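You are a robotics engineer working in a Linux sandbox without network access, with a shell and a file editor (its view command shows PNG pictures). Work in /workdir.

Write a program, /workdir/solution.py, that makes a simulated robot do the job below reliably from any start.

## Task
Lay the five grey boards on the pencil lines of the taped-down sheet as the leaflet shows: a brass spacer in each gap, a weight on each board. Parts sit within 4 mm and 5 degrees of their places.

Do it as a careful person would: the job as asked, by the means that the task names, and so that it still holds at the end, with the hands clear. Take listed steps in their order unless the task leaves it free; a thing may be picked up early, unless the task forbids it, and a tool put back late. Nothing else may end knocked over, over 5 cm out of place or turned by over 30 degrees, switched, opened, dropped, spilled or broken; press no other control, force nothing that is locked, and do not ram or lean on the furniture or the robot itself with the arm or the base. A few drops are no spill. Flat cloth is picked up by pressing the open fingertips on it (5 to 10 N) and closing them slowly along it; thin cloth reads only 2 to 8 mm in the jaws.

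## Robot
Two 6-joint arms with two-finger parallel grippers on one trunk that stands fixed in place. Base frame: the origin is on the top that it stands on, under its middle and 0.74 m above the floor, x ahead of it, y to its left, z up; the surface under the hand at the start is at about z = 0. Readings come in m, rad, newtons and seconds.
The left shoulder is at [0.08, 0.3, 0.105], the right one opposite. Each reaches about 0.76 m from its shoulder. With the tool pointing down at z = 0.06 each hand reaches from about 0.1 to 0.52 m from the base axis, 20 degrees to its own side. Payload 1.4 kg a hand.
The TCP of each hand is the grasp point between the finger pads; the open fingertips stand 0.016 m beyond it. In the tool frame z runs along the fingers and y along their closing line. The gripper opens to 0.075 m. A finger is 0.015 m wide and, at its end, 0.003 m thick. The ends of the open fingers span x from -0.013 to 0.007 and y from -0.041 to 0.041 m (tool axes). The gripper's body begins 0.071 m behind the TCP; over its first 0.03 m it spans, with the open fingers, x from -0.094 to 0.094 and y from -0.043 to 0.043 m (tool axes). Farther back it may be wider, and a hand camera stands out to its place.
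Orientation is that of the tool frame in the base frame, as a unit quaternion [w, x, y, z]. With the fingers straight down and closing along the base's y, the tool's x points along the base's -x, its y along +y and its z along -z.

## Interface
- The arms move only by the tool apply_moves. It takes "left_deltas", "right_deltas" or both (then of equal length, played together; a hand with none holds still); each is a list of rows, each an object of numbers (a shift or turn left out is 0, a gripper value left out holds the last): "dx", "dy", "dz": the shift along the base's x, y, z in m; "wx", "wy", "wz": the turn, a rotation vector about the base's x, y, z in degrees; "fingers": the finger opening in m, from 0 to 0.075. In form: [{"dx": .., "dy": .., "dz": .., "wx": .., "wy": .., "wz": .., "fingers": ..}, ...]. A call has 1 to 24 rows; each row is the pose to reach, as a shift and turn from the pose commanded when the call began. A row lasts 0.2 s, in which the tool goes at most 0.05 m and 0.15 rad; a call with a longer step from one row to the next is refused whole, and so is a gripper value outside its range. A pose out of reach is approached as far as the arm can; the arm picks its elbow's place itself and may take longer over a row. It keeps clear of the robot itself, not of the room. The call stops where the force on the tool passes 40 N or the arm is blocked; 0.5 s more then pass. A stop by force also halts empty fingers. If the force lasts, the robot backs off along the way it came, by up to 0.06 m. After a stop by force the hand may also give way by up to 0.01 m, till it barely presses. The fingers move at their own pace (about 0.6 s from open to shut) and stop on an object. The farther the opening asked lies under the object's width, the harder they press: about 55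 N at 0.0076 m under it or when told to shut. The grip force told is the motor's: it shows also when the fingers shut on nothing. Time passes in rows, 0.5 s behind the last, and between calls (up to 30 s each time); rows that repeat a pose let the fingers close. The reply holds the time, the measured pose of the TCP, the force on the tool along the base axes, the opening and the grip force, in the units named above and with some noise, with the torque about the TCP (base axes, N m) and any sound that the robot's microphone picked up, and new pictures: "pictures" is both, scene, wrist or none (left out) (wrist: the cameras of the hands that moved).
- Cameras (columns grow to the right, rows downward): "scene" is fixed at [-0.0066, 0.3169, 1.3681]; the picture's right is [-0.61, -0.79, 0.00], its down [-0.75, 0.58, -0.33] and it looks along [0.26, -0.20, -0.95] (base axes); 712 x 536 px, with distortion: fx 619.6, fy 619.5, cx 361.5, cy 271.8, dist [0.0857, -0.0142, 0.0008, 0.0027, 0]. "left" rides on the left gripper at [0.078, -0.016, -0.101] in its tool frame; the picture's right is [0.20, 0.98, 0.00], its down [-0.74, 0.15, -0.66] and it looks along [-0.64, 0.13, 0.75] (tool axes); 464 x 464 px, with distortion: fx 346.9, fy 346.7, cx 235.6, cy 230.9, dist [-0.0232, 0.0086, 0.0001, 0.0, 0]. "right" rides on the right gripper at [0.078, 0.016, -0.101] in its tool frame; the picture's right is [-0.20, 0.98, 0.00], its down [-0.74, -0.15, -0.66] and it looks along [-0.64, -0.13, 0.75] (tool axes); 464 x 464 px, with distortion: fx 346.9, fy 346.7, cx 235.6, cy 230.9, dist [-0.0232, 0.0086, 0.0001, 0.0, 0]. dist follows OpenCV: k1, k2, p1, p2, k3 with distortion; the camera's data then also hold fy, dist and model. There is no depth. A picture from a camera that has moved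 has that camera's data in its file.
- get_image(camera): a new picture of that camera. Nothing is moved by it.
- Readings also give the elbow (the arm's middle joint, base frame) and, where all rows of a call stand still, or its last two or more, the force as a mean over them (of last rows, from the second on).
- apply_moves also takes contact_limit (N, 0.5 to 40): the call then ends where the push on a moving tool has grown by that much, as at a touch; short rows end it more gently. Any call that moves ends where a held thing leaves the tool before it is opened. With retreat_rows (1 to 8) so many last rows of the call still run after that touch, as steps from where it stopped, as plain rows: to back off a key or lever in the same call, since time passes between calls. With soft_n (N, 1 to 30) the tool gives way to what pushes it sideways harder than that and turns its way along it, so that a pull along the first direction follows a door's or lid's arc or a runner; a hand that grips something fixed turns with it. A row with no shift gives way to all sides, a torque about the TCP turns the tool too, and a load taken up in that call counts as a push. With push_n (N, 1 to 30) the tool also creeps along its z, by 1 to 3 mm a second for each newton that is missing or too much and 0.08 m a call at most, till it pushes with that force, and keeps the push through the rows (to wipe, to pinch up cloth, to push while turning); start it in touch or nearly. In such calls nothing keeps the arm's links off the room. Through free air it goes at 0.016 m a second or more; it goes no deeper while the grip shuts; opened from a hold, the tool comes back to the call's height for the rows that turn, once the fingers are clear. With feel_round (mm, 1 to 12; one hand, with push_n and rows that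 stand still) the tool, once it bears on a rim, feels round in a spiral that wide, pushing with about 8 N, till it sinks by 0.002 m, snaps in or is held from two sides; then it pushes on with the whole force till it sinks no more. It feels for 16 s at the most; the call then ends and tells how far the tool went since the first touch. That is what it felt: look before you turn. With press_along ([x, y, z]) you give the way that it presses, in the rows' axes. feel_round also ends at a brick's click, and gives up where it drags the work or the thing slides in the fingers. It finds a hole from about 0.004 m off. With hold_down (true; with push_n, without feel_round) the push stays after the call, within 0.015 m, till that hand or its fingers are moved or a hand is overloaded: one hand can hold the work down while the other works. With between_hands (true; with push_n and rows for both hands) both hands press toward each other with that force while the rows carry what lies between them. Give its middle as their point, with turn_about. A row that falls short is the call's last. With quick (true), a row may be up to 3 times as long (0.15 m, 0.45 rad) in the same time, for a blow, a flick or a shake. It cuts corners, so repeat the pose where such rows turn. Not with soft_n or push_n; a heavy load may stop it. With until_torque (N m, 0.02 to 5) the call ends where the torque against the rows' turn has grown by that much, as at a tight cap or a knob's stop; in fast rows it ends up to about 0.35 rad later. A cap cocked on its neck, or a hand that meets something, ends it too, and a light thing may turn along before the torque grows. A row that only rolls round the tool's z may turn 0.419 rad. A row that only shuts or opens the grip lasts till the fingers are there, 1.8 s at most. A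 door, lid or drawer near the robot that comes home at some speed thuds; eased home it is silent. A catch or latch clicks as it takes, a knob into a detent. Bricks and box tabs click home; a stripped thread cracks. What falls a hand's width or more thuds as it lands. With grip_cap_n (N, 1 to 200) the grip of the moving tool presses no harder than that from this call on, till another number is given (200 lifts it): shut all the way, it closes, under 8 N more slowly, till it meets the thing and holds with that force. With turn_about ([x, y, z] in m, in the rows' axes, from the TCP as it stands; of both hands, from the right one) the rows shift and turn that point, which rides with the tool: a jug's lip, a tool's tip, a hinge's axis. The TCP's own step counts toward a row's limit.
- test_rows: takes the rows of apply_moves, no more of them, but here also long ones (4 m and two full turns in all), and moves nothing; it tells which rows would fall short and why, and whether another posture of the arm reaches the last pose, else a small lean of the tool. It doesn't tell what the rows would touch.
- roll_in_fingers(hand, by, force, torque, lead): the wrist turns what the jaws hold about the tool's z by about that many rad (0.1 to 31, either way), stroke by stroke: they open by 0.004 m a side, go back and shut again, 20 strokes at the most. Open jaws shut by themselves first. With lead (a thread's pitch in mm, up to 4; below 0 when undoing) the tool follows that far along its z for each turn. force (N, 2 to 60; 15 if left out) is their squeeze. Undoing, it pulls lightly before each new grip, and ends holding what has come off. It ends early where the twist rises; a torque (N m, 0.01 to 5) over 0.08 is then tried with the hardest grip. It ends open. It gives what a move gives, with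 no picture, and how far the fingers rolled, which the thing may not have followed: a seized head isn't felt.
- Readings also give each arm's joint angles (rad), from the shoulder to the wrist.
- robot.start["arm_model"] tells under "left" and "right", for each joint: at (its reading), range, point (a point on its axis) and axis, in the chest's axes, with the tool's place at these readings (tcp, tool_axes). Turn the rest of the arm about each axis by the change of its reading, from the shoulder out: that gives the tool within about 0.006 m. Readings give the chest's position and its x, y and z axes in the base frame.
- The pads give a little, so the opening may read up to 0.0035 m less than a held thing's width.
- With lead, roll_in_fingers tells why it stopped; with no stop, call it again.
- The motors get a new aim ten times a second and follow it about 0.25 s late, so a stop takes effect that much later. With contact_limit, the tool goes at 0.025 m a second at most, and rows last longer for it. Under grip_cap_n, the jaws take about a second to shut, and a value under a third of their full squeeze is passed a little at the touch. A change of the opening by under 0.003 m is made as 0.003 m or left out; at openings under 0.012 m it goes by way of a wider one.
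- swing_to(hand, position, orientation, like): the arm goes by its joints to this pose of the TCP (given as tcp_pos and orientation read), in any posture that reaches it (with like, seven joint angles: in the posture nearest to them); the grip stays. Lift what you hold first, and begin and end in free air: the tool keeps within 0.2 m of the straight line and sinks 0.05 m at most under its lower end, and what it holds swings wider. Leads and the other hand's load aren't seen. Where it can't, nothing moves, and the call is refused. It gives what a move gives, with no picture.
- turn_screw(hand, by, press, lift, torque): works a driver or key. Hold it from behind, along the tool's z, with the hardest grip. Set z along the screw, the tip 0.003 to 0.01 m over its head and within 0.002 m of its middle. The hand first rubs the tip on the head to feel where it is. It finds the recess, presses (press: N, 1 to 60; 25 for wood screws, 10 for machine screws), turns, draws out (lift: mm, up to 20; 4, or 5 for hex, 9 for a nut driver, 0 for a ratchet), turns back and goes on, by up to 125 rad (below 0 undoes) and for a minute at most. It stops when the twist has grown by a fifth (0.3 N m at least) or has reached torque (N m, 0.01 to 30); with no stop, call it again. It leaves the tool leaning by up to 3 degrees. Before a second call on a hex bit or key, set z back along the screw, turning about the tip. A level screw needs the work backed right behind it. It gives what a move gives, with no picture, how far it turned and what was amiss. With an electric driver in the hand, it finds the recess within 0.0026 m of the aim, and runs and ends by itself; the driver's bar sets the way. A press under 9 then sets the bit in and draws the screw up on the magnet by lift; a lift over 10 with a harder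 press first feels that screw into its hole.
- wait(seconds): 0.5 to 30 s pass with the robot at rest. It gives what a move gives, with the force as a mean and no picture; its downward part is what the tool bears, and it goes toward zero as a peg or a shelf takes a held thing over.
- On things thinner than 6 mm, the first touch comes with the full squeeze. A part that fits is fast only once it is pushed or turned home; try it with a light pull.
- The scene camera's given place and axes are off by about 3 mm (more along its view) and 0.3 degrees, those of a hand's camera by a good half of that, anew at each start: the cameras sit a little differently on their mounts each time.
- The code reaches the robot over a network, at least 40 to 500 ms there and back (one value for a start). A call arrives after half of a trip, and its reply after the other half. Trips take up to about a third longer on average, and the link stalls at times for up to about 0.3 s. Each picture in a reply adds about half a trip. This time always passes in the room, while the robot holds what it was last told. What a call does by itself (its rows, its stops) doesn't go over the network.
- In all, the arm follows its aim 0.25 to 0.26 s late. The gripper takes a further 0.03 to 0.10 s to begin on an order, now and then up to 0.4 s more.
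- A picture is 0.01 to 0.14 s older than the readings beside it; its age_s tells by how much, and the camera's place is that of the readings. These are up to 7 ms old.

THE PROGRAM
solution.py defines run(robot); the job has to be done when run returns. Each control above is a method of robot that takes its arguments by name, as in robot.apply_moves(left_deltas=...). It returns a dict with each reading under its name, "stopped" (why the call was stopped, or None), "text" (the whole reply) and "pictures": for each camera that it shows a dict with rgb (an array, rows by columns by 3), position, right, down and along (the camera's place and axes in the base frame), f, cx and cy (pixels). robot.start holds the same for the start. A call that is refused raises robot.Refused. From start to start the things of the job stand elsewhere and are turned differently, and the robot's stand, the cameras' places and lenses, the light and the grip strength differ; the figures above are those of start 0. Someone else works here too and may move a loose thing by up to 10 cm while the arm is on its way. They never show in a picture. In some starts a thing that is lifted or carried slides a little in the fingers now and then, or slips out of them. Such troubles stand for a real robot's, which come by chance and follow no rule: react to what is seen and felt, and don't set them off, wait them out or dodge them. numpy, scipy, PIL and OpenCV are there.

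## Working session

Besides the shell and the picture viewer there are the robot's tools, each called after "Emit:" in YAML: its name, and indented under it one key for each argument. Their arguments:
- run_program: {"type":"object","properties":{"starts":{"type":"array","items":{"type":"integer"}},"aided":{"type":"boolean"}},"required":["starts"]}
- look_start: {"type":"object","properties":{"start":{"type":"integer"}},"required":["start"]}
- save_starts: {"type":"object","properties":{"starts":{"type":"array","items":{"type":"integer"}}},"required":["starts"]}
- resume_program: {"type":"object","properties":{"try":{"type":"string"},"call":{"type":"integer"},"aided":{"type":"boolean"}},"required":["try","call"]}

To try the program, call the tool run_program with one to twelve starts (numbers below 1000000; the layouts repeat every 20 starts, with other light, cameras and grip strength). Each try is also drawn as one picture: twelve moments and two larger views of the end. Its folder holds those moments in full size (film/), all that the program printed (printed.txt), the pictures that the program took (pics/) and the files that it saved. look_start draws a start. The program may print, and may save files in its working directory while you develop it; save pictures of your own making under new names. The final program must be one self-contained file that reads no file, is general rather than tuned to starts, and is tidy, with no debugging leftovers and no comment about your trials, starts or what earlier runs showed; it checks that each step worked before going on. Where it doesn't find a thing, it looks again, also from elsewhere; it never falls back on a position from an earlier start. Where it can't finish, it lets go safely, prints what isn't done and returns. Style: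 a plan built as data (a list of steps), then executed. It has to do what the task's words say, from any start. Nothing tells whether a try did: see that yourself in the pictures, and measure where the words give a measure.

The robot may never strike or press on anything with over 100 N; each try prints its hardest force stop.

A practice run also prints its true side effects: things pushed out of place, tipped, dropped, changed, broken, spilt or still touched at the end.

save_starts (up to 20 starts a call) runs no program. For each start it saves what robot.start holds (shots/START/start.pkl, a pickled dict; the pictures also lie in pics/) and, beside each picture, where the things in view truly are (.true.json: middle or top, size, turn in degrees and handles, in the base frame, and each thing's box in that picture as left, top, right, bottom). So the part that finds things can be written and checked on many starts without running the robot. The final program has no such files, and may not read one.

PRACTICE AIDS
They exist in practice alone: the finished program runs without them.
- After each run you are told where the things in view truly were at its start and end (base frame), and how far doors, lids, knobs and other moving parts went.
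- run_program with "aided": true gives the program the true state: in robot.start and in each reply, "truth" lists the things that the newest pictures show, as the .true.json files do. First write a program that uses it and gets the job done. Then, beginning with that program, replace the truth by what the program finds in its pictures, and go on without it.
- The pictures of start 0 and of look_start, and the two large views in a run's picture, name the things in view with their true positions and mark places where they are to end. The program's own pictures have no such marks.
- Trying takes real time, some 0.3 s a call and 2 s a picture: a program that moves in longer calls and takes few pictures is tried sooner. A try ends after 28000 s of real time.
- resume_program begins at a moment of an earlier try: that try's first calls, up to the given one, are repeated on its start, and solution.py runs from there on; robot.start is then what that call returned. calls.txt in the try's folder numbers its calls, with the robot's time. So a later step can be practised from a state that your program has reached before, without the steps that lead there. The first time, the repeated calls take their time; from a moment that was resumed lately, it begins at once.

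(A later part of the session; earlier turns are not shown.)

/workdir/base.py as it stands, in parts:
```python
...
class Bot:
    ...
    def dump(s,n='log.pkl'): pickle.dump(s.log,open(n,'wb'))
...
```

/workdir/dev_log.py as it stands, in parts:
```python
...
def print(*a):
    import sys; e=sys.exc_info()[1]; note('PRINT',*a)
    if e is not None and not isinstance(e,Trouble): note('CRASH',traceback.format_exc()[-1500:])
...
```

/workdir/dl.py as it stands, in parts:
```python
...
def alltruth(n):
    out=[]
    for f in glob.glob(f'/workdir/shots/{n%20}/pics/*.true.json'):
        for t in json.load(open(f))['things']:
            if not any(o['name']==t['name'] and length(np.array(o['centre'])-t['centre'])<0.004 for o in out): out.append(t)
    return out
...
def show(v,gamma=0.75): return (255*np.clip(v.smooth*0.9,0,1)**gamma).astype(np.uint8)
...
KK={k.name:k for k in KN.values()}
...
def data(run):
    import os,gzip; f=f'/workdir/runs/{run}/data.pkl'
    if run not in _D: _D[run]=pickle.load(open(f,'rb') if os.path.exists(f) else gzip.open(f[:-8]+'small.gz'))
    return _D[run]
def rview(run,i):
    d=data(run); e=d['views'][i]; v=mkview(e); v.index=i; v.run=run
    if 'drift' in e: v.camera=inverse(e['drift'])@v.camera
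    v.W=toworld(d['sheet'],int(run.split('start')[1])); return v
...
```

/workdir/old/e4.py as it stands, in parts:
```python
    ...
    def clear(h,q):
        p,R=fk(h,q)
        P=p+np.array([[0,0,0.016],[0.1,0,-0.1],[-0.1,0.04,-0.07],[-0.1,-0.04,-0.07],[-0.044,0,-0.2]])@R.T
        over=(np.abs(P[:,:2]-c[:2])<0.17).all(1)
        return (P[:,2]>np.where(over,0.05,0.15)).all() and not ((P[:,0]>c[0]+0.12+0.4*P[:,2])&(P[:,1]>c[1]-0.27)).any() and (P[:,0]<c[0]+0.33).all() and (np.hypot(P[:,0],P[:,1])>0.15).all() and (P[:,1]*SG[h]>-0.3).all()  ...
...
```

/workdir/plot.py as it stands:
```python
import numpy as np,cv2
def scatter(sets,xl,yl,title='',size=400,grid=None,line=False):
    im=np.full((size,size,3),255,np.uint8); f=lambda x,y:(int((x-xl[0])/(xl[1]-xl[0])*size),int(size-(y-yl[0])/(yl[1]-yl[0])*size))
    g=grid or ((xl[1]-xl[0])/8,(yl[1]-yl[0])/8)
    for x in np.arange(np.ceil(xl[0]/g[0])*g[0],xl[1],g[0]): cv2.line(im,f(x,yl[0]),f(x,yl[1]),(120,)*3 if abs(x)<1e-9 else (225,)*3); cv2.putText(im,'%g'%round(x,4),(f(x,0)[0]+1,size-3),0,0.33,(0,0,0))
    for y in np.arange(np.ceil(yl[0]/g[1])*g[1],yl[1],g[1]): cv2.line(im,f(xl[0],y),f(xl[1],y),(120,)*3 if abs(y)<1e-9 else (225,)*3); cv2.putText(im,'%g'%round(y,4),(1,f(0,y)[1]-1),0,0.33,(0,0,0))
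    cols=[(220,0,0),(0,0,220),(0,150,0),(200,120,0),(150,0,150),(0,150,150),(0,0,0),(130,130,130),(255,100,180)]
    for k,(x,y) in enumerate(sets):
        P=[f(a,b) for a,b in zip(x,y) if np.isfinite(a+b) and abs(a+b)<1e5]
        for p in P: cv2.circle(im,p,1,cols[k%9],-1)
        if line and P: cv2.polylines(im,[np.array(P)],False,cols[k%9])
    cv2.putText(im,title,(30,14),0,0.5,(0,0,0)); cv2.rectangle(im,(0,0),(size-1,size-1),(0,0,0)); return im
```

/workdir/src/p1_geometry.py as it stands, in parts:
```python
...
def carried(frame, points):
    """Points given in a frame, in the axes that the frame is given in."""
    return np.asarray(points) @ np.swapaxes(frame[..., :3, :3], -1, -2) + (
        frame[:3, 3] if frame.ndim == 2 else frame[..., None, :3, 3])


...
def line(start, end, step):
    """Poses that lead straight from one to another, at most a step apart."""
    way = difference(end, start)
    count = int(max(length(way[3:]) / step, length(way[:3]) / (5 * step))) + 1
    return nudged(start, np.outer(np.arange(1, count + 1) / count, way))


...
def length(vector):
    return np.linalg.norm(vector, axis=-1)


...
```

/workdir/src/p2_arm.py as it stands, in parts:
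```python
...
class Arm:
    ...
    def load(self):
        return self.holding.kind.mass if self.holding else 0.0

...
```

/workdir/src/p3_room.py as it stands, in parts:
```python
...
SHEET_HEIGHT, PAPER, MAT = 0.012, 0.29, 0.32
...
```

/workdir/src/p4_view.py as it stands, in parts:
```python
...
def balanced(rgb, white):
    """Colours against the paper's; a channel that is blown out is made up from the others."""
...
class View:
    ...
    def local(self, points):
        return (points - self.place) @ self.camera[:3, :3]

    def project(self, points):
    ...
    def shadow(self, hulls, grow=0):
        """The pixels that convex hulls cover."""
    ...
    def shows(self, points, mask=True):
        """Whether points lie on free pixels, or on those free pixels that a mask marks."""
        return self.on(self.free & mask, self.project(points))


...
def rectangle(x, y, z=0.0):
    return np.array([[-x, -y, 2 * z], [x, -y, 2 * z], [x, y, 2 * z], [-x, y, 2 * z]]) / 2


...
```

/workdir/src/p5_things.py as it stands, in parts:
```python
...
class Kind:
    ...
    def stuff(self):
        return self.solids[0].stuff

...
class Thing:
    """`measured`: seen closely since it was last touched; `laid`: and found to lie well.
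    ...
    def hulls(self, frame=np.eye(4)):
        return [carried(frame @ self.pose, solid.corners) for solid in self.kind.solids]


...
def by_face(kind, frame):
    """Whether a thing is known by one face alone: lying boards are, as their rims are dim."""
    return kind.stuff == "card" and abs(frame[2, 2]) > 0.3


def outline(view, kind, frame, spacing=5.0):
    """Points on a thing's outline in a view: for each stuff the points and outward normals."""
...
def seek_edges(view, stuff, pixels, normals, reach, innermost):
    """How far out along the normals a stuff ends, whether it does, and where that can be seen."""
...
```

```bash
cd /workdir && cat src/p6_look.py; cat t122.py
```

```text
# ---------------------------------------------------------------- looking

GAZE_ANGLE = 21 * DEG
GAZE = about(Y, -GAZE_ANGLE) @ Z  # from the camera past the fingertips, in tool axes
SIGHTINGS = 10


def gazes(arm, targets, distances, bearings, slants, twists=(0,)):
    """Reachable postures that show points from these distances, bearings, slants and twists.

    The bearing is reckoned from the way out of the arm's foot, the slant from straight down.
    """
    choices = grid(range(len(targets)), distances, bearings, slants, twists)
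    index, distance, bearing, slant, twist = choices.T
    target = np.asarray(targets)[index.astype(int)]
    out = target - arm.foot[:3, 3]
    hand = (about(Z, np.arctan2(out[:, 1], out[:, 0]) + bearing * DEG)
            @ about(Y, GAZE_ANGLE - slant * DEG) @ DOWN @ about(GAZE, twist * DEG))
    place = target - distance[:, None] * (hand @ GAZE) - hand @ arm.mount()[:3, 3]
    joints, room = arm.solve(pose(hand, place))
    return joints[room > 0.08]


def calibrate(room, arm):
    """Learn an arm's errors from the pencil lines, seen from postures far apart."""
    joints = gazes(arm, [room.sheet[:3, 3]], (0.25, 0.3, 0.36, 0.42), range(-60, 61, 20),
                   range(25, 61, 8), range(-90, 91, 30))
    risks = room.risk(arm, joints, WIDEST, margin=0.08)
    joints = joints[risks < risks.min() + 2]
    novelty, views = 3 - 0.1 * length(joints - joints.mean(0)), []
    chance = np.random.default_rng(0)
    for _ in range(4 * SIGHTINGS):
        goal = joints[novelty.argmax()]
        novelty = np.minimum(novelty, length((joints - goal) * [1.5, 1, 1, 1, 1, 0.6]))
        try:
            travel(room, arm, goal)
        except NoWay:
            continue
        view = hand_view(arm)
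        draws = chance.multivariate_normal(arm.errors.ravel(), arm.doubt,
                                           6 if len(arm.sightings) > 3 else 40)
        guesses = [view.camera @ inverse(arm.camera_at(arm.joints, 0, errors.reshape(-1, 6)))
                   @ room.sheet for errors in draws]
        seen = fit_lines(view, [room.sheet] + guesses)
        if seen is not None:
            views.append(view.but(camera=room.sheet @ inverse(seen) @ view.camera))
            arm.calibrate(views[-1].camera)
        if len(arm.sightings) >= SIGHTINGS and views:
            arm.white, arm.sight = paper_white(views, room.sheet), view.but(camera=np.eye(4))
            return
    raise Trouble(f"the {arm.name} hand could not make out the pencil lines")


def park(room, arm):
    if length(arm.joints - rest_posture(arm)) > 0.1:
        travel(room, arm, rest_posture(arm), WIDEST)


def survey(room, arm, spots, needs, distances, chance):
    """Views that show spots from several sides, as often as each needs; `needs` is used up."""
    targets = chance.choice(len(spots), 90, p=needs / needs.sum())
    targets = spots[targets] + chance.normal(0, 0.015, (90, 3)) * [1, 1, 0]
    bearings = (-45, -20, 5, 30) + chance.uniform(0, 15, 4)
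    joints = gazes(arm, targets, distances, bearings, (18, 32, 46, 58))
    cameras = arm.tool_at(joints) @ arm.mount()
    rays = spots + 0.02 * Z - cameras[:, None, :3, 3]
    sight = arm.sight.shows(rays @ cameras[:, :3, :3])
    rays, away = unit(rays), length(rays)
    worth = sight * np.minimum(distances[-1] / away, 1) ** 2 * np.clip(-1.5 * rays[..., 2], 0, 1)
    views = []
    for _ in range(9 * bool(len(joints))):
        gains = np.minimum(worth, needs).sum(1)
        best = np.argsort(-gains)[:60]
        gains = gains[best] / (1 + room.risk(arm, joints[best], WIDEST, margin=0.04) / 3)
        if gains.max() < 2:
            break
        chosen = best[gains.argmax()]
        try:
            travel(room, arm, joints[chosen], WIDEST)
        except NoWay:
            worth[length(joints - joints[chosen]) < 0.3] = 0
            continue
        views.append(hand_view(arm))
        carve(room, views[-1])
        needs -= np.minimum(worth[chosen], needs)
        worth *= np.minimum(length(rays - rays[chosen]) / 0.35, 1) ** (worth[chosen] > 0)
    return views


def look_round(room, arms, spots, needs, distances, chance):
    """Survey spots, each with the nearer arm, and take stock of what is there."""
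    away = np.array([length(spots - arm.foot[:3, 3]) + 0.08 * arm.side for arm in arms])
    views = []
    for index, arm in enumerate(arms):
        own = needs * (away.argmin(0) == index)
        for _ in range(3):
            if own.sum() > 0.15 * min(needs.sum(), 50):
                park(room, arms[1 - index])
                views += survey(room, arm, spots, own, distances, chance)
    take_stock(room, views, spots[needs > 0])


def search(room, arms, kinds, thoroughness, chance):
    """Look for things of some kinds.

    With growing thoroughness: where the scene camera shows their like (0), also where it does
    not show the table (1), or all over (2).
    """
    for arm in arms:
        park(room, arm)
    scene = scene_view(arms, room.white)
    carve(room, scene)
    scene = scene.past(room.things)
    spots = carried(room.sheet, grid(np.arange(TABLE_NEAR + 0.02, TABLE_FAR - 0.01, 0.03),
                                     np.arange(TABLE_LEFT - 0.04, -0.75, -0.03), [-SHEET_HEIGHT]))
    away = np.min([length(spots - arm.foot[:3, 3]) for arm in arms], axis=0)
    spots = spots[(away > 0.08) & (away < 0.72) & (spots[:, 0] > -0.08) & (spots[:, 1] > -0.62)]
    patches = spots[:, None] + grid(*[np.linspace(-0.018, 0.018, 7)] * 2, [0.02])
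    stuffs = np.any([scene.stuff[kind.stuff] for kind in kinds], axis=0)
    likely = scene.shows(patches, stuffs).mean(1) > 0.08
    hidden = scene.shows(patches, scene.stuff["table"]).mean(1) < 0.7
    needs = np.where(likely, 1.8, 0.8 * np.maximum(thoroughness + hidden - 1, 0))
    if needs.any():
        look_round(room, arms, spots, needs, (0.26, 0.33), chance)


def sight(room, arm):
    """A view from the hand, and the pose that takes true places to those the arm reckons with.

    Over the sheet, the pencil lines and the laid boards tell where the camera truly is.
    """
    view = hand_view(arm)
    paper = view.shadow([carried(room.sheet, rectangle(PAPER, PAPER))], 3)
    paper &= ~view.shadow([thing.hulls()[0] for thing in room.things if thing.flat], -3)
    view.stuff["brass"] |= view.glare & ~paper
    if not room.ground(arm.tool[:3, 3]) and not view.shows(room.sheet[:3, 3]):
        return view.but(doubt=0.7 * MM), np.eye(4)
    bare = view.past(room.things)
    boards = [(thing, *unblocked(room, [view], thing))
              for thing in room.things if thing.laid and thing.flat]

    def measure(sheet, radius):
        pixels = max(view.pixels_for(radius, arm.tool[:3, 3]), 2.0)
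        parts = [line_misses(bare, sheet, round(pixels))]
        for board, own in boards:
            frame = sheet @ inverse(room.sheet) @ board.pose
            parts.append(outline_misses(own, board.kind, frame, round(pixels), sheet[:3, 3])[:3])
        slopes, misses, found = (np.concatenate(column) for column in zip(*parts))
        return slopes, misses, trusted(misses, found, pixels)

    radii = np.array([3.5, 3, 2, 1.5, 0, 0, 0]) * MM
    sheet = refine(room.sheet, measure, [0.3 * DEG] * 3 + [1.5 * MM] * 3, radii)[0]
    drift = sheet @ inverse(room.sheet)
    return view.but(camera=inverse(drift) @ view.camera, doubt=0.25 * MM), drift


def two_sides(arm, thing, joints, costs, apart):
    """Of postures with their costs, two that show a thing from different sides; the better last."""
    cameras = arm.tool_at(joints) @ arm.mount()
    rays = unit(thing.middle - cameras[:, :3, 3])
    shown = arm.sight.shows(carried(inverse(cameras), balls_on(thing.hulls())[:, :3])).mean(1)
    facing = np.abs(rays @ thing.pose[:3, 2]) if thing.kind.stuff == "card" else 1
    costs = costs + 15 * (1 - shown) + 40 * np.maximum(0.45 - facing, 0)
    best = costs[0].argmin()
    other = (costs[-1] + 40 * np.maximum(apart - length(rays - rays[best]), 0)).argmin()
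    return costs[0, best], joints[[other, best]]


def close_ups(room, arm, thing, tool):
    """Two postures that show a thing; the second is so near a tool pose that it errs alike."""
    back, tilt, swing = grid((0.03, 0.055, 0.08, 0.11), np.arange(-24, 37, 12) * DEG,
                             np.arange(-24, 25, 12) * DEG).T
    out = unit((thing.middle - arm.foot[:3, 3]) * [1, 1, 0])
    rotations = turn(np.outer(tilt, np.cross(out, Z)) + np.outer(swing, out))
    joints, slack = arm.solve(turned(tool @ shift(np.outer(-back, Z)), tool[:3, 3], rotations))
    costs = room.risk(arm, joints, WIDEST) + TOUCH * (slack < 0.04) + 6 * np.hypot(tilt, swing)
    return two_sides(arm, thing, joints, costs + np.outer([50, 10], back), 0.3)[1]


def overlooks(room, arm, thing):
    """A cost and two postures that show a thing steeply, along with what lies round it."""
    joints = gazes(arm, [thing.middle], (0.19, 0.23), range(-60, 61, 20), range(8, 60, 10),
                   (-30, 0, 30))
    if not len(joints):
        return np.inf, joints
    rays = unit(thing.middle - (arm.tool_at(joints) @ arm.mount())[:, :3, 3])
    sight_lines = thing.middle - rays[:, None] * [[0.03], [0.045], [0.06]]
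    hidden = room.clearance(sight_lines, thing).min(1) < 0.005
    costs = (room.risk(arm, joints, WIDEST) + 5 * hidden + 20 * (1 + rays[:, 2])
             + length(joints - arm.joints))
    return two_sides(arm, thing, joints, costs[None], 0.5)


def locate(room, arm, thing, postures, reach=0.015, height=0.004):
    """Measure a thing closely from some postures; gives the drift of the last look.

    A thing that is not there is struck from the room.
    """
    views, thing.laid = [], False
    for joints in postures:
        travel(room, arm, joints, WIDEST)
        view, drift = sight(room, arm)
        views.append(view)
    views[-1].doubt = 0.1 * MM
    frame, borne = fit(thing, unblocked(room, views, thing), rest_spread(thing, height), reach)
    if borne < 0.5:
        room.things.remove(thing)
        raise Trouble(f"the {thing.kind.name} is not where it was thought to be")
    thing.pose, thing.measured = frame, True
    return drift


# replay of take_stock: t122.py RUN first_view [draw]
from dl import *
def rounds(run):
    E=data(run)['views']; out=[]
    for i,e in enumerate(E):
        if e['tag']=='look_round':
            if out and out[-1][-1]==i-1: out[-1].append(i)
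            else: out.append([i])
    return out
def roomat(run,i):
    d=data(run); n=int(run.split('start')[1]); room=Room(d['sheet'],mkarms(n,d))
    room.things=[Thing(KK[nm],p.copy(),False,l) for nm,p,l,h in d['views'][i]['things']]; return room
def truths(run,idx):
    d=data(run); W=toworld(d['sheet'],int(run.split('start')[1])); T=runtruth(dict(views=[d['views'][i] for i in idx]))
    for t in T: t['at']=carried(W,t['centre'])
    return T
def report(room,T):
    out=[]
    for t in T:
        if KN.get(t['name']) in WALLS:
            c=[th for th in room.things if th.kind is KN[t['name']] and length(th.middle-t['at'])<0.04]
            if not c: out.append(f"MISS {t['name']} {t['centre']} t{t['tilt']}"); continue
            th=min(c,key=lambda th:length(th.middle-t['at']))
            if not th.laid: out.append(f"{th.kind.name} fallen={th.fallen} {((th.middle-t['at'])*1e3).round(1)} t{np.degrees(np.arccos(min(1,abs(th.pose[2,2])))):.0f}/{t['tilt']}")
    return '; '.join(out)+f' n={len(room.things)}'
if __name__=='__main__':
  run=sys.argv[1]; ims=[]
  for idx in rounds(run):
    if idx[0]<int(sys.argv[2]): continue
    room=roomat(run,idx[0]); V=[rview(run,i) for i in idx]; t0=time.time()
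    spots=grid(np.arange(0,.7,.03),np.arange(-.6,.6,.03),[0]); spots=spots[sum(v.shows(spots)&(length(v.place-spots)<.36) for v in V)>1]
    take_stock(room,V,spots); print(idx[0],idx[-1],'%.0fs'%(time.time()-t0),report(room,truths(run,idx)),[ (t.middle*1e3).round() for t in room.things if t.fallen])
    for th in room.things:
        if th.fallen: ims+=[overlay(v,[th],th.middle,110,2) for v in best_views(room,V,th)]
  if ims: cv2.imwrite('v/a.png',np.hstack(ims[:4])[...,::-1])
```

```bash
cd /workdir && cat > t131.py <<'E'
# t131.py RUN view.. : card mask with found edges of a failed/any fit
from dl import *
run=sys.argv[1]; d=data(run); ims=[]
for i in map(int,sys.argv[2:]):
    f=next(f for f in d['fits'] if i in f[2]); th=Thing(KK[f[1]],f[4]); v=rview(run,i)
    z=3; half=130; c=v.project(th.middle); x0,y0=(c-half).round()
    A=np.array([[z,0,(-x0+.5)*z-.5],[0,z,(-y0+.5)*z-.5]]); base=show(v).copy(); m=v.stuff[th.kind.stuff]
    base[m]=(base[m]*[1,.85,.7]).astype(np.uint8); base[~v.free]//=2
    im=cv2.warpAffine(base,A,(2*half*z,)*2,flags=cv2.INTER_NEAREST)
    for st,rows in outline(v,th.kind,th.pose).items():
        px=v.project(rows[:,:3]); mi,fo,se=seek_edges(v,st,px,rows[:,3:],2,by_face(th.kind,th.pose))
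        print(i,'found',fo[se].mean().round(2),'seen',se.mean().round(2),'miss',np.percentile(mi[fo],[10,50,90]))
        for u,n,a,b,s in zip(px,rows[:,3:],mi,fo,se):
            q=lambda u:tuple(np.rint((u@A[:,:2].T+A[:,2])*16).astype(int))
            cv2.circle(im,q(u),20,(255,0,0) if s else (90,90,90),-1,cv2.LINE_AA,4)
            if b: cv2.circle(im,q(u+a*n),20,(0,0,255),-1,cv2.LINE_AA,4)
    ims.append(im)
cv2.imwrite('v/a.png',np.hstack(ims)[...,::-1])
E
OMP_NUM_THREADS=1 python t131.py 036_start210 50 51
```

```text
50 found 0.68 seen 0.81 miss [-0.25  0.    1.26]
51 found 0.34 seen 0.88 miss [-0.08  0.02  0.12]
```

View /workdir/v/a.png

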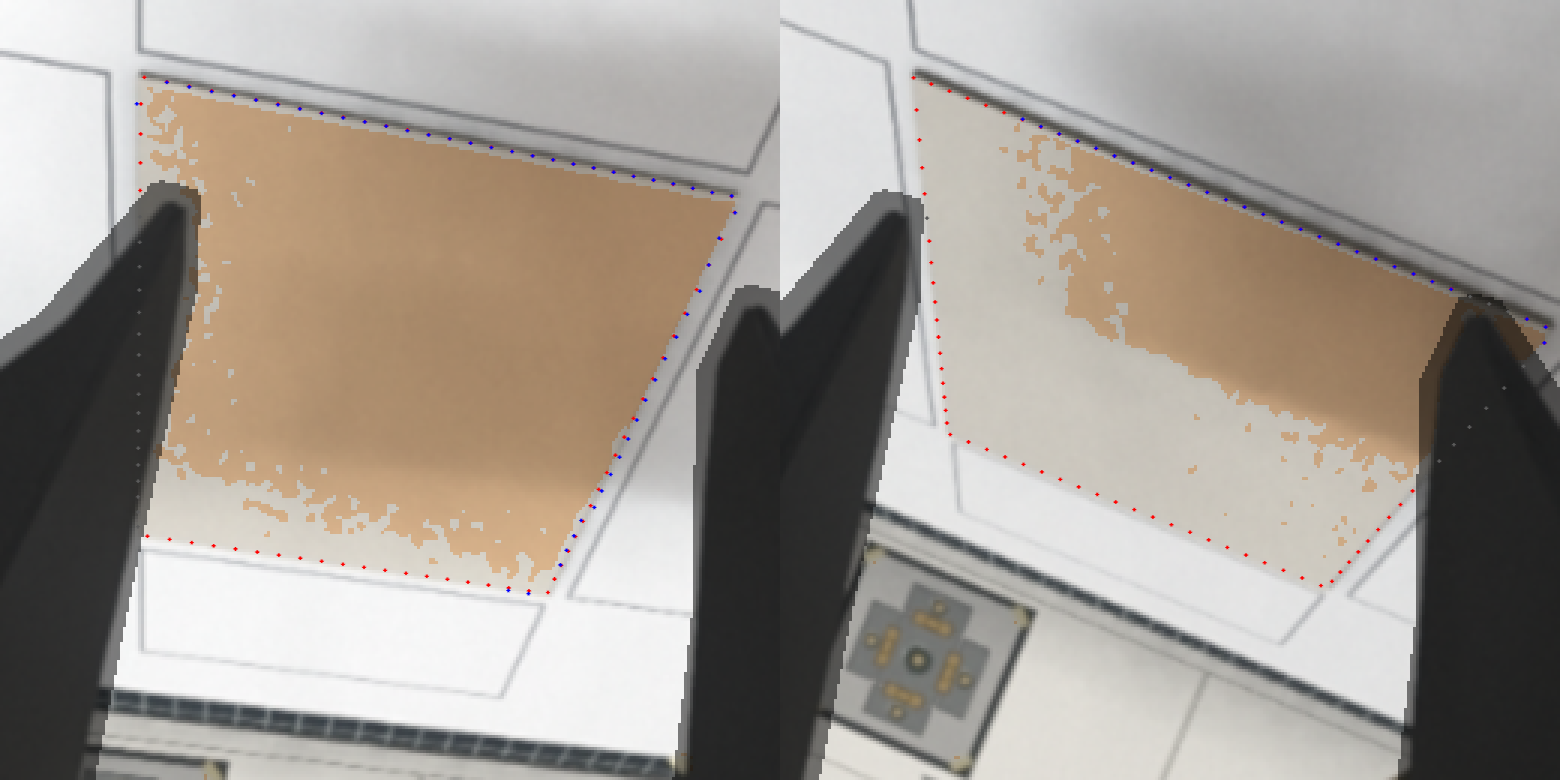

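```bash
cd /workdir && cat > t132.py <<'E'
# warm values of paper and laid card in on-sheet views
from dl import *
import dl
def wt(v):
    rgb=balanced(v.picture['rgb'],v.e['white']); r,g,b=np.moveaxis(np.log(cv2.GaussianBlur(rgb,(0,0),1.1)+.02),2,0); return r-b,g-(r+b)/2,g
if __name__=='__main__':
  run=sys.argv[1]; ims=[]
  for i in map(int,sys.argv[2:]):
    v=rview(run,i); w,t,g=wt(v); print(i,v.name,v.e['white'])
    im=cv2.applyColorMap(np.clip((w+.1)/.35*255,0,255).astype(np.uint8),cv2.COLORMAP_TURBO); ims.append(np.vstack([show(v)[...,::-1],im]))
  bar=cv2.applyColorMap(np.tile(np.linspace(0,255,928)[:,None],(1,50)).astype(np.uint8),cv2.COLORMAP_TURBO)
  for x in np.arange(-.1,.25,.05): cv2.putText(bar,'%.2f'%x,(2,int((x+.1)/.35*928)+5),0,.5,(255,255,255),2)
  cv2.imwrite('v/a.png',np.hstack(ims+[bar]))
E
OMP_NUM_THREADS=1 python t132.py 036_start210 48 50 51 53
```

```text
48 right [236.81 247.99 254.27]
50 left [217.53 226.97 236.45]
51 left [217.53 226.97 236.45]
53 right [236.81 247.99 254.27]
```

View /workdir/v/a.png

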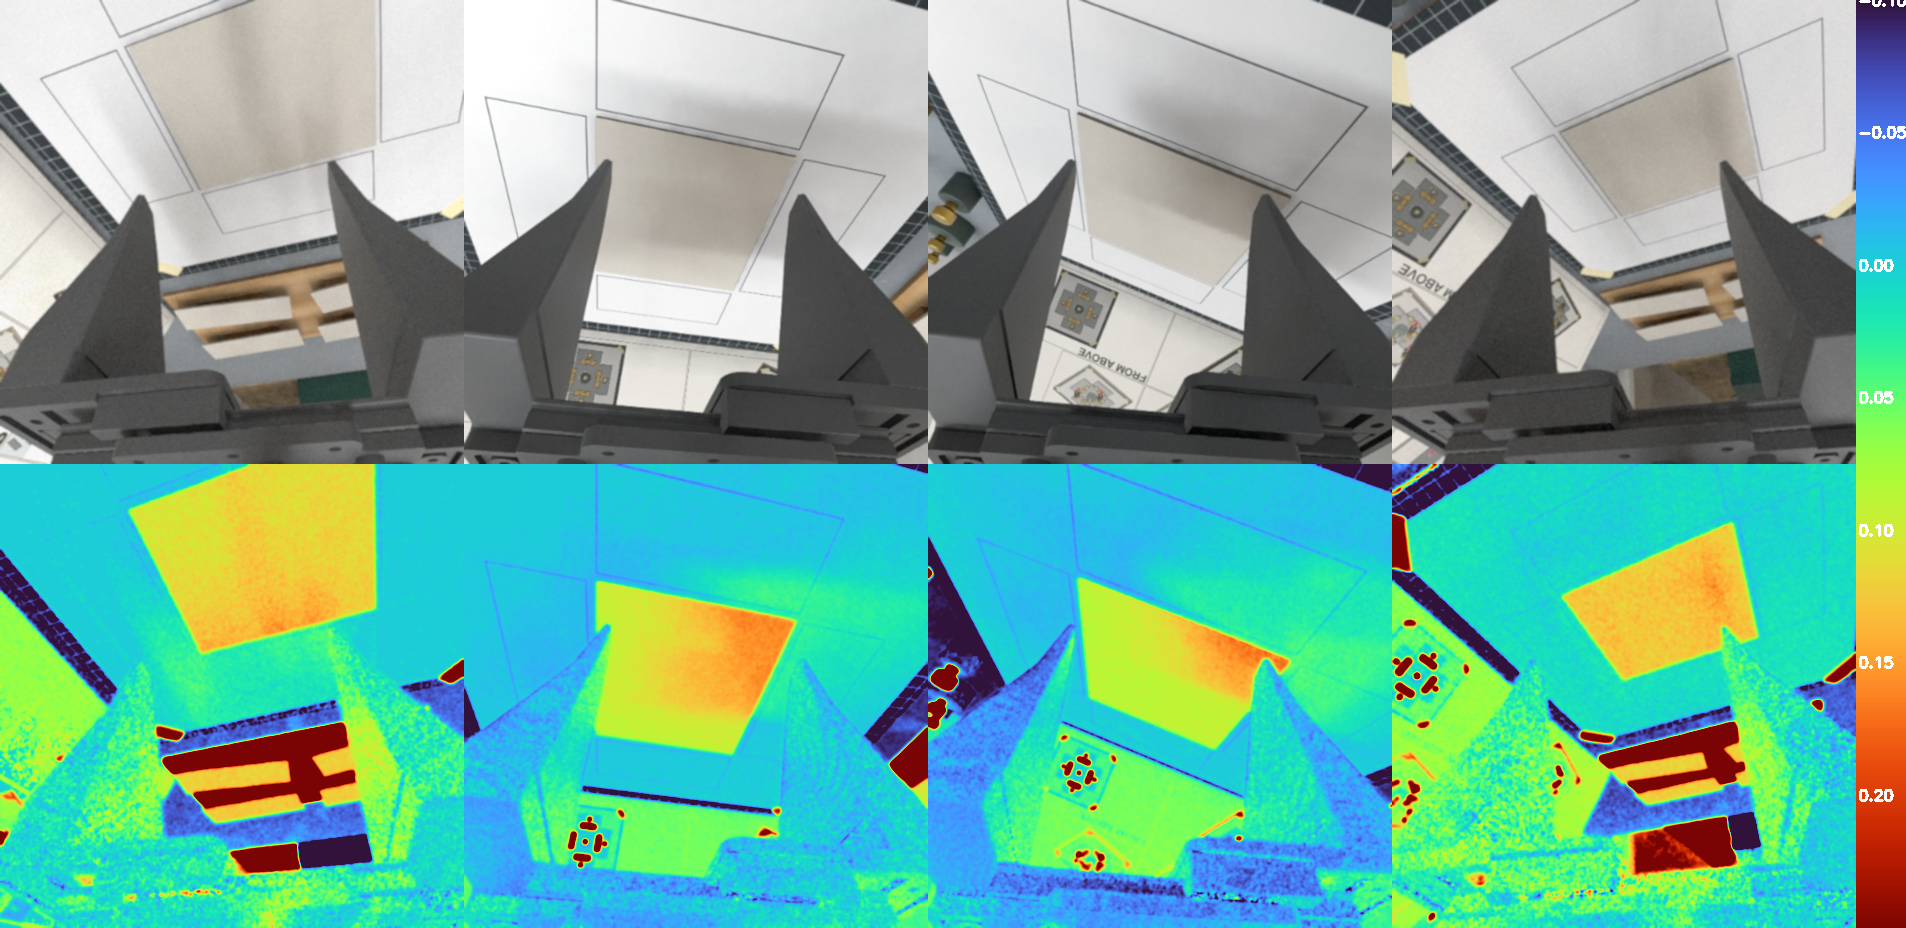

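```bash
cd /workdir && ls runs/*/data.pkl | sed 's/runs.//;s/.data.pkl//' | tr '\n' ' '; df -h . | tail -1; cat dev_log.py
```

```text
007_start0 007_start1 007_start10 007_start11 007_start12 007_start13 007_start16 007_start17 007_start18 007_start3 007_start5 007_start6 009_start11 009_start5 010_start0 010_start1 010_start5 010_start6 011_start0 012_start0 012_start10 012_start18 012_start3 013_start0 013_start18 014_start10 015_start10 016_start1 016_start10 016_start18 016_start25 016_start31 016_start53 016_start6 016_start79 018_start102 018_start104 018_start105 018_start106 018_start107 018_start108 018_start109 018_start111 018_start113 018_start116 018_start117 018_start118 019_start109 020_start102 020_start108 020_start109 020_start117 020_start120 020_start121 020_start123 020_start130 020_start132 020_start134 020_start135 020_start139 025_start150 026_start149 028_start149 029_start162 029_start164 029_start165 029_start166 029_start167 029_start169 029_start170 029_start171 029_start173 029_start174 029_start178 034_start208 034_start225 034_start237 034_start249 034_start260 035_start217 035_start227 035_start231 035_start243 035_start253 035_start262 036_start200 036_start204 036_start207 036_start210 036_start219 036_start233 036_start236 036_start246 /dev/vda        252G  7.0G   75G   9% /


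import pickle, time, traceback
LOG=[]; EV=[]; STATE={}
def note(*a):
    EV.append(' '.join(str(x) for x in a)); open('events.txt','a').write('%5d %6.0f '%(STATE['robot'].n,STATE['robot'].t)+EV[-1]+'\n')
class Spy:
    def __init__(s,r): s.r=r; s.start=r.start; s.n=0; s.t=0; s.truth=None
    def __getattr__(s,k):
        if k.startswith('__'): raise AttributeError(k)
        f=getattr(s.r,k)
        if k=='Refused': return f
        def g(**kw):
            r=f(**kw); s.n+=1; s.t=r.get('t',s.t) or s.t
            if k=='get_image': s.truth=r.get('truth')
            odd=[l for l in r['text'].split('\n') if not l.startswith(('t:','left_','right_','chest','left joints allow','right joints allow','stops so far'))] if k!='get_image' else []
            if odd or r.get('stopped'): note('STOP' if r.get('stopped') else 'TEXT',r.get('stopped'),' | '.join(odd)[:400],r.get('left_width'),r.get('right_width'))
            s.last=r
            return r
        return g
    def __reduce__(s): return (int,())
def keep(v,arm=None):
    job=STATE.get('job'); v.index=len(LOG)
    LOG.append(dict(tag=STATE.get('tag'),picture=dict(v.picture,rgb=cv2.imencode('.png',v.picture['rgb'])[1]),camera=v.camera,hand=v.hand_hulls,name=arm.name if arm else 'scene',white=None if arm is None else arm.white,
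      joints=None if arm is None else arm.joints,aim=None if arm is None else arm.aim,tool=None if arm is None else arm.tool,width=None if arm is None else arm.width,truth=STATE['robot'].truth,call=STATE['robot'].n,
      things=[(t.kind.name,t.pose.copy(),t.laid,arm is not None and t is arm.holding) for t in job.room.things] if job and job.room else []))
_vi=View.__init__
def _init(s,picture,camera,white=None,hand=(),doubt=2*MM): _vi(s,picture,camera,white,hand,doubt); s.hand_hulls=hand
View.__init__=_init
_hv=hand_view
def hand_view(arm):
    v=_hv(arm); keep(v,arm); return v
_sv=scene_view
def scene_view(arms,white=None):
    v=_sv(arms,white); keep(v); LOG[-1]['white']=white; return v
def f1(v,k=1e3): return '['+' '.join('%.1f'%(x*k) for x in v)+']'
def wrap(name,after=None,tag=True):
    f=globals()[name]
    def g(*a,**k):
        old=STATE.get('tag')
        if tag: STATE['tag']=name
        try: r=f(*a,**k)
        finally: STATE['tag']=old
        if after: after(r,*a,**k)
        return r
    globals()[name]=g
def _fit(r,thing,views,spread,reach=0.012,pivot=None):
    if STATE.get('tag')=='locate' or STATE.get('tag')=='put' and (reach==0.005 or r[1]>0.55):
        d=difference(r[0],thing.pose); note('  fit',STATE['tag'],thing.kind.name,[v.index for v in views],'%.2f'%r[1],f1(d[3:]),f1(d[:3],1/DEG))
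    STATE.setdefault('fits',[]).append((STATE.get('tag'),thing.kind.name,[v.index for v in views],thing.pose,r[0],r[1])) if STATE.get('tag') in('locate','put') else 0
wrap('fit',_fit,False)
def _sight(r,room,arm):
    LOG[-1]['drift']=r[1]
wrap('sight',_sight,False)
wrap('calibrate',lambda r,room,arm:note('calibrated',arm.name,len(LOG)))
wrap('look_round',lambda r,room,*a:note('stock',len(LOG),' '.join(sorted(t.kind.name[0]+t.kind.name.split()[-1][:2] for t in room.things))) or [note('PRINT fallen',t.kind.name,f1(t.middle),'t%.0f'%(np.arccos(min(1,abs(t.pose[2,2])))/DEG)) for t in room.things if t.fallen])
wrap('best_move',lambda m,*a:note('MOVE',m.thing.kind.name,f1(m.thing.middle),m.arm.name,'cost %.0f'%m.cost,'tilt %.0f'%(np.arccos(min(1,-m.tool[2,2]))/DEG),'w',m.grip.width,'final' if m.final else 'relay'))
wrap('locate'); wrap('put',lambda r,room,arm,*a:note('  put')); wrap('pick',lambda r,room,m:note('  picked, width',m.arm.width)); wrap('push',lambda r,room,arm,thing,grip,out,end:note('  pushed',arm.name,out,'tilt %.0f'%(np.arccos(min(1,-(end@grip.tool)[2,2]))/DEG),'miss [] []'))
_ease=Arm.ease
def ease(s,tools,shake=1.8,rest=8,**o):
    _ease(s,tools,shake,rest,**o); STATE.setdefault('ease',[]).append((s.name,STATE.get('tag'),s.load,shake,rest,tools[-1],s.tool,s.postures(tools[-1]),s.joints,s.aim,s.trim.copy(),STATE['robot'].n))
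Arm.ease=ease
_adv=Job.advance
def checkpoint(job):
    STATE.setdefault('points',{})[STATE['robot'].n]=pickle.dumps(dict(sheet=job.room.sheet,white=job.room.white,full=np.packbits(job.room.full),things=[(t.kind.name,t.pose,t.fallen,t.laid,t.measured) for t in job.room.things],looks=[PLAN.index(r) for r in job.looks],
        parts={PLAN.index(k):job.room.things.index(t) for k,t in job.layout.parts.items()},
        arms=[{k:v for k,v in a.__dict__.items() if k not in('robot','sight','holding')} for a in job.arms],sights=[(dict(a.sight.picture,rgb=None),np.packbits(a.sight.free)) for a in job.arms]))
def advance(s,step):
    checkpoint(s); note('ADVANCE',str(step)[4:]); _adv(s,step)
_me=Job.measure
def measure(s,thing):
    _me(s,thing); L=s.layout
    for step in [k for k,t in L.parts.items() if t is thing]:
        g=L.goal(step); d=difference(inverse(g)@nearest_like(L.parts[step],g),np.eye(4)); note('  => fault %.2f'%L.miss(step),f1(d[3:]),f1(d[:3],1/DEG))
Job.advance=advance; Job.measure=measure
_rev=Job.review
def review(s):
    checkpoint(s); note('REVIEW'); _rev(s); note('flagged',*[PLAN.index(k) for k,t in s.layout.parts.items() if not t.laid])
Job.review=review
_print=print
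def print(*a):
    import sys; e=sys.exc_info()[1]; note('PRINT',*a)
    if e is not None and not isinstance(e,Trouble): note('CRASH',traceback.format_exc()[-1500:])
_ji=Job.__init__
def _jinit(s,robot): _ji(s,robot); STATE['job']=s
Job.__init__=_jinit
def restore(job,blob):
    d=pickle.loads(blob); KK={k.name:k for k in GRIPS}
    for a,e,(p,free) in zip(job.arms,d['arms'],d['sights']):
        a.__dict__.update(e); a.sight=View(dict(p,rgb=np.zeros((464,464,3),np.uint8)),np.eye(4)); a.sight.free=np.unpackbits(free)[:464*464].reshape(464,464)>0
    job.room=Room(d['sheet'],job.arms,d['white']); job.room.full=np.unpackbits(d['full'])[:job.room.full.size].reshape(ROOM_CELLS)>0
    job.room.things=[Thing(KK[n],e[0],*([False]*(len(e)==3)+e[1:])) for n,*e in d['things']]; job.looks={PLAN[w] for w in d['looks']}; job.layout=Layout(d['sheet']); job.layout.parts={PLAN[k]:job.room.things[i] for k,i in d['parts'].items()}
_tr=travel
def travel(room,arm,goal,fingers=None):
    try: _tr(room,arm,goal,fingers)
    except NoWay:
        note('NOWAY',arm.name,f1(arm.joints,1/DEG),f1(goal,1/DEG)); STATE.setdefault('noway',[]).append(dict(name=arm.name,joints=arm.joints,goal=goal,full=np.packbits(room.full),things=[(t.kind.name,t.pose,t.laid) for t in room.things],held=arm.held if arm.holding else None)); raise
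RESUME=None; UPTO=None
_run=run
def run(robot):
    spy=STATE['robot']=Spy(robot)
    if UPTO: del PLAN[UPTO:]
    if RESUME:
        import base64,zlib; call,blob=min(RESUME.items(),key=lambda e:abs(e[0]-robot.start['t']))[1]; _ex=Job.execute; Job.execute=lambda s,plan:(restore(s,zlib.decompress(base64.b64decode(blob))),_ex(s,plan)); spy.n=call
        if not spy.start.get('pictures') or 'left' not in spy.start['pictures'] or 'right' not in spy.start['pictures']:
            fake=dict(right=[1,0,0],down=[0,1,0],along=[0,0,1],position=[0,0,0]); spy.start=dict(spy.start,pictures=dict(left=fake,right=fake))
    try: _run(spy)
    except Exception: note('CRASH',traceback.format_exc()[-1500:]); _print('crash')
    finally:
        job=STATE['job']; note('END',len(LOG),'views')
        data=dict(views=LOG,noway=STATE.get('noway'),fits=STATE.get('fits'),ease=STATE.get('ease'),points=STATE.get('points'),sheet=job.room.sheet if job.room else None,things=[(t.kind.name,t.pose,t.laid) for t in job.room.things] if job.room else [])
        for a in job.arms: data[a.name]=dict(errors=a.errors,sightings=a.sightings,mount=a.nominal_mount,white=a.white)
        pickle.dump(data,open('data.pkl','wb'))
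        import gzip; pickle.dump(dict(data,views=[dict(e,picture=dict(e['picture'],rgb=None)) for e in LOG]),gzip.open('small.gz','wb'))
```

```bash
cd /workdir && cat > t133.py <<'E'
# sample (warm,tint,green) of paper and laid card in on-sheet views of many runs
from t132 import *
out=[]; rng=np.random.default_rng(0)
runs=[r.split('/')[1] for r in sorted(glob.glob('runs/*/data.pkl')) if r[5:8]>='018']
for run in runs[int(sys.argv[1])::2]:
    dl._D.clear()
    try: d=data(run)
    except Exception as e: continue
    idx=[i for i,e in enumerate(d['views']) if e['name']!='scene' and e['white'] is not None and any(l and 'oard' in n or l and 'wall' in n for n,p,l,h in e['things']) and not any(h for *_,h in e['things'])]
    for i in idx[::max(1,len(idx)//25)]:
        v=rview(run,i); th=[Thing(KK[n],p,False,l) for n,p,l,h in v.e['things']]
        if not v.shows(d['sheet'][:3,3]): continue
        w,t,g=wt(v); paper=v.shadow([carried(d['sheet'],rectangle(PAPER-.04,PAPER-.04))],-3)&v.free&~v.shadow([h for x in th for h in x.hulls()],9)
        card=v.shadow([x.hulls()[0] for x in th if x.laid and x.flat],-4)&v.free&~v.shadow([h for x in th if not x.flat for h in x.hulls()],9)
        P=np.stack([w,t,g],-1)
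        if paper.sum()>1000 and card.sum()>1000: out.append((run,i,v.name,rng.choice(P[paper],400),rng.choice(P[card],400)))
pickle.dump(out,open(f'/tmp/w{sys.argv[1]}.pkl','wb'))
E
export OMP_NUM_THREADS=1; time (python t133.py 0 & python t133.py 1; wait)
cat > t134.py <<'E'
import pickle,numpy as np,cv2
O=pickle.load(open('/tmp/w0.pkl','rb'))+pickle.load(open('/tmp/w1.pkl','rb')); print(len(O))
np.set_printoptions(precision=3,suppress=True)
for th in (.06,.065,.07,.075,.08,.085,.095):
    p=np.array([(o[3][:,0]>th).mean() for o in O]); c=np.array([(o[4][:,0]<th).mean() for o in O])
    print(th,'paper as card',np.percentile(p,[50,90,97,99]),'card lost',np.percentile(c,[50,90,97,99,100]))
im=np.zeros((600,900,3),np.float32)
for k,ch in((3,0),(4,2)):
    A=np.vstack([o[k] for o in O]); H=np.histogram2d(A[:,0],A[:,2],[600,900],[[-.1,.3],[-1.5,.3]])[0]; im[...,ch]=np.log1p(cv2.GaussianBlur(H,(0,0),1)*3)/4
im[...,1]=im[...,0]*.6
im=(im.clip(0,1)*255).astype(np.uint8)
for w in np.arange(-.1,.3,.05): y=int((w+.1)/.4*600); cv2.line(im,(0,y),(900,y),(90,90,90)); cv2.putText(im,'%.2f'%w,(0,y+12),0,.45,(255,255,255))
for g in np.arange(-1.4,.3,.2): x=int((g+1.5)/1.8*900); cv2.line(im,(x,0),(x,600),(90,90,90)); cv2.putText(im,'%.1f'%g,(x,595),0,.45,(255,255,255))
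cv2.imwrite('v/a.png',im)
E
python t134.py
```

```text
Traceback (most recent call last):
  File "/workdir/t133.py", line 11, in <module>
    v=rview(run,i); th=[Thing(KK[n],p,False,l) for n,p,l,h in v.e['things']]
  File "/workdir/dl.py", line 87, in rview
    d=data(run); e=d['views'][i]; v=mkview(e); v.index=i; v.run=run
                                    ~~~~~~^^^
  File "/workdir/dl.py", line 16, in mkview
    p=dict(e['picture'],rgb=cv2.imdecode(e['picture']['rgb'],1)); v=View(p,e['camera'],e['white'] if white is None else white,e['hand']); v.tag=e['tag']; v.name=e['name']; v.e=e; return v
                            ~~~~~~~~~~~~^^^^^^^^^^^^^^^^^^^^^^^
cv2.error: OpenCV(4.12.0) /io/opencv/modules/imgcodecs/src/loadsave.cpp:1266: error: (-215:Assertion failed) !buf.empty() in function 'imdecode_'


real	0m19.054s
user	0m24.898s
sys	0m1.052s
Traceback (most recent call last):
  File "/workdir/t134.py", line 2, in <module>
    O=pickle.load(open('/tmp/w0.pkl','rb'))+pickle.load(open('/tmp/w1.pkl','rb')); print(len(O))
                                                        ~~~~^^^^^^^^^^^^^^^^^^^^
FileNotFoundError: [Errno 2] No such file or directory: '/tmp/w1.pkl'
```

```bash
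cd /workdir && sed -i "s/if e\['name'\]!='scene' and/if e['name']!='scene' and e['picture']['rgb'] is not None and/" t133.py && export OMP_NUM_THREADS=1; python t133.py 1; python t134.py
```

```text
330
0.06 paper as card [0.    0.    0.104 0.209] card lost [0.    0.    0.003 0.015 0.245]
0.065 paper as card [0.    0.    0.104 0.207] card lost [0.    0.    0.003 0.015 0.247]
0.07 paper as card [0.    0.    0.104 0.207] card lost [0.    0.    0.003 0.017 0.25 ]
0.075 paper as card [0.    0.    0.104 0.206] card lost [0.    0.    0.005 0.023 0.25 ]
0.08 paper as card [0.    0.    0.104 0.202] card lost [0.    0.    0.005 0.039 0.255]
0.085 paper as card [0.    0.    0.104 0.202] card lost [0.    0.    0.008 0.048 0.258]
0.095 paper as card [0.    0.    0.104 0.199] card lost [0.    0.005 0.052 0.177 0.357]
```

View /workdir/v/a.png

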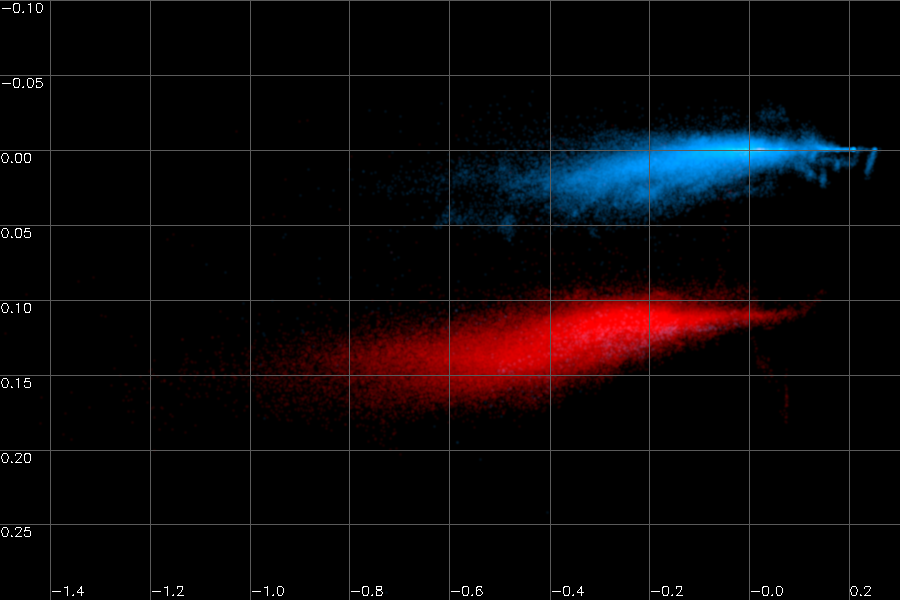

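```bash
cd /workdir && python - <<'E'
import json,glob
for t in json.load(open(glob.glob('shots/10/pics/*scene*.true.json')[0]))['things']:
    if 'eaf' in t['name'] or 'board' in t['name'] or 'pad' in t['name']: print({k:t[k] for k in t if k!='box'})
E
cat > t135.py <<'E'
# sample (warm,tint,green) of leaflet and off-sheet card
from t132 import *
out=[]; rng=np.random.default_rng(0)
runs=[r.split('/')[1] for r in sorted(glob.glob('runs/*/data.pkl')) if r[5:8]>='018']
for run in runs[int(sys.argv[1])::2]:
    dl._D.clear(); d=data(run); n=int(run.split('start')[1]); L=[t for t in alltruth(n) if 'eaflet' in t['name']]
    idx=[i for i,e in enumerate(d['views']) if e['name']!='scene' and e['picture']['rgb'] is not None and e['white'] is not None and not any(h for *_,h in e['things'])]
    for i in idx[::6]:
        v=rview(run,i); w,t,g=wt(v); P=np.stack([w,t,g],-1)
        if not L: continue
        l=L[0]; r=min(l['size'][:2])/2-.01; ring=carried(v.W,np.array(l['centre'])+r*np.array([[np.cos(a),np.sin(a),0] for a in np.arange(0,6.2,.3)]))
        if v.local(ring)[:,2].min()<.05: continue
        m=v.shadow([ring])&v.free; m&=ndimage.minimum_filter(g,7)>g-.05; m&=ndimage.maximum_filter(g,7)<g+.05
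        if m.sum()>1000: out.append(('leaf',run,i,rng.choice(P[m],400)))
    for f in d.get('fits') or []:
        th=Thing(KK[f[1]],f[4])
        if f[0]=='locate' and th.kind.stuff=='card' and length(th.middle-d['sheet'][:3,3])>.2:
            for i in f[2]:
                if i not in idx: continue
                v=rview(run,i); w,t,g=wt(v); P=np.stack([w,t,g],-1); m=v.shadow([carried(th.pose,th.kind.core*[1,.8,1])])&v.free
                if m.sum()>400: out.append((th.kind.name[-5:].strip(),run,i,rng.choice(P[m],400)))
pickle.dump(out,open(f'/tmp/x{sys.argv[1]}.pkl','wb'))
E
export OMP_NUM_THREADS=1; (python t135.py 0 & python t135.py 1; wait)
cat > t136.py <<'E'
import pickle,numpy as np,cv2
O=pickle.load(open('/tmp/x0.pkl','rb'))+pickle.load(open('/tmp/x1.pkl','rb')); print(len(O))
np.set_printoptions(precision=2,suppress=True)
for th in (.07,.08,.085,.09,.095):
    print(th,*[(k,np.percentile([((o[3][:,0]>th)==(k=='leaf')).mean() for o in O if o[0]==k],[50,90,97,99,100])) for k in('leaf','wall','board')])
im=np.zeros((600,900,3),np.float32)
for k,ch in(('leaf',0),('board',1),('wall',2)):
    A=np.vstack([o[3] for o in O if o[0]==k]); H=np.histogram2d(A[:,0],A[:,2],[600,900],[[-.1,.3],[-1.5,.3]])[0]; im[...,ch]=np.log1p(cv2.GaussianBlur(H,(0,0),1)*3)/3
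im=(im.clip(0,1)*255).astype(np.uint8)
for w in np.arange(-.1,.3,.05): y=int((w+.1)/.4*600); cv2.line(im,(0,y),(900,y),(90,90,90)); cv2.putText(im,'%.2f'%w,(0,y+12),0,.45,(255,255,255))
for g in np.arange(-1.4,.3,.2): x=int((g+1.5)/1.8*900); cv2.line(im,(x,0),(x,600),(90,90,90)); cv2.putText(im,'%.1f'%g,(x,595),0,.45,(255,255,255))
cv2.imwrite('v/a.png',im)
E
python t136.py
```

```text
{'name': 'grey floor board', 'centre': [0.515, -0.35, 0.061], 'size': [0.11, 0.13, 0.002], 'yaw': 0.0, 'tilt': 90, 'foot_top_z': [0.006, 0.116]}
{'name': 'long wall board', 'centre': [0.472, 0.34, 0.021], 'size': [0.05, 0.13, 0.002], 'yaw': -88.0, 'tilt': 0, 'foot_top_z': [0.02, 0.023]}
{'name': 'long wall board', 'centre': [0.47, 0.248, 0.021], 'size': [0.05, 0.13, 0.002], 'yaw': -96.0, 'tilt': 0, 'foot_top_z': [0.02, 0.023]}
{'name': 'short wall board', 'centre': [0.326, 0.336, 0.021], 'size': [0.05, 0.11, 0.002], 'yaw': -85.0, 'tilt': 0, 'foot_top_z': [0.02, 0.023]}
{'name': 'short wall board', 'centre': [0.322, 0.248, 0.021], 'size': [0.05, 0.11, 0.002], 'yaw': -80.0, 'tilt': 0, 'foot_top_z': [0.02, 0.023]}
{'name': 'six-sided bottom board', 'centre': [0.33, -0.525, 0.059], 'size': [0.106, 0.122, 0.003], 'yaw': -180.0, 'tilt': 90, 'foot_top_z': [0.006, 0.112]}
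{'name': 'pressing pad', 'centre': [0.465, -0.525, 0.015], 'size': [0.104, 0.12, 0.029], 'yaw': -90.0, 'tilt': 0, 'foot_top_z': [0.0, 0.029]}
348Traceback (most recent call last):
  File "/workdir/t136.py", line 5, in <module>
    print(th,*[(k,np.percentile([((o[3][:,0]>th)==(k=='leaf')).mean() for o in O if o[0]==k],[50,90,97,99,100])) for k in('leaf','wall','board')])
                  ~~~~~~~~~~~~~^^^^^^^^^^^^^^^^^^^^^^^^^^^^^^^^^^^^^^^^^^^^^^^^^^^^^^^^^^^^^^^^^^^^^^^^^^^^^^^^
    return _quantile_unchecked(
        a, q, axis, out, overwrite_input, method, keepdims, weights)
    return _ureduce(a,
                    func=_quantile_ureduce_func,
    ...<5 lines>...
                    overwrite_input=overwrite_input,
                    method=method)
    r = func(a, **kwargs)
    result = _quantile(arr,
                       quantiles=q,
    ...<2 lines>...
                       out=out,
                       weights=wgt)
    slices_having_nans = np.isnan(arr[-1, ...])
                                  ~~~^^^^^^^^^
IndexError: index -1 is out of bounds for axis 0 with size 0
```

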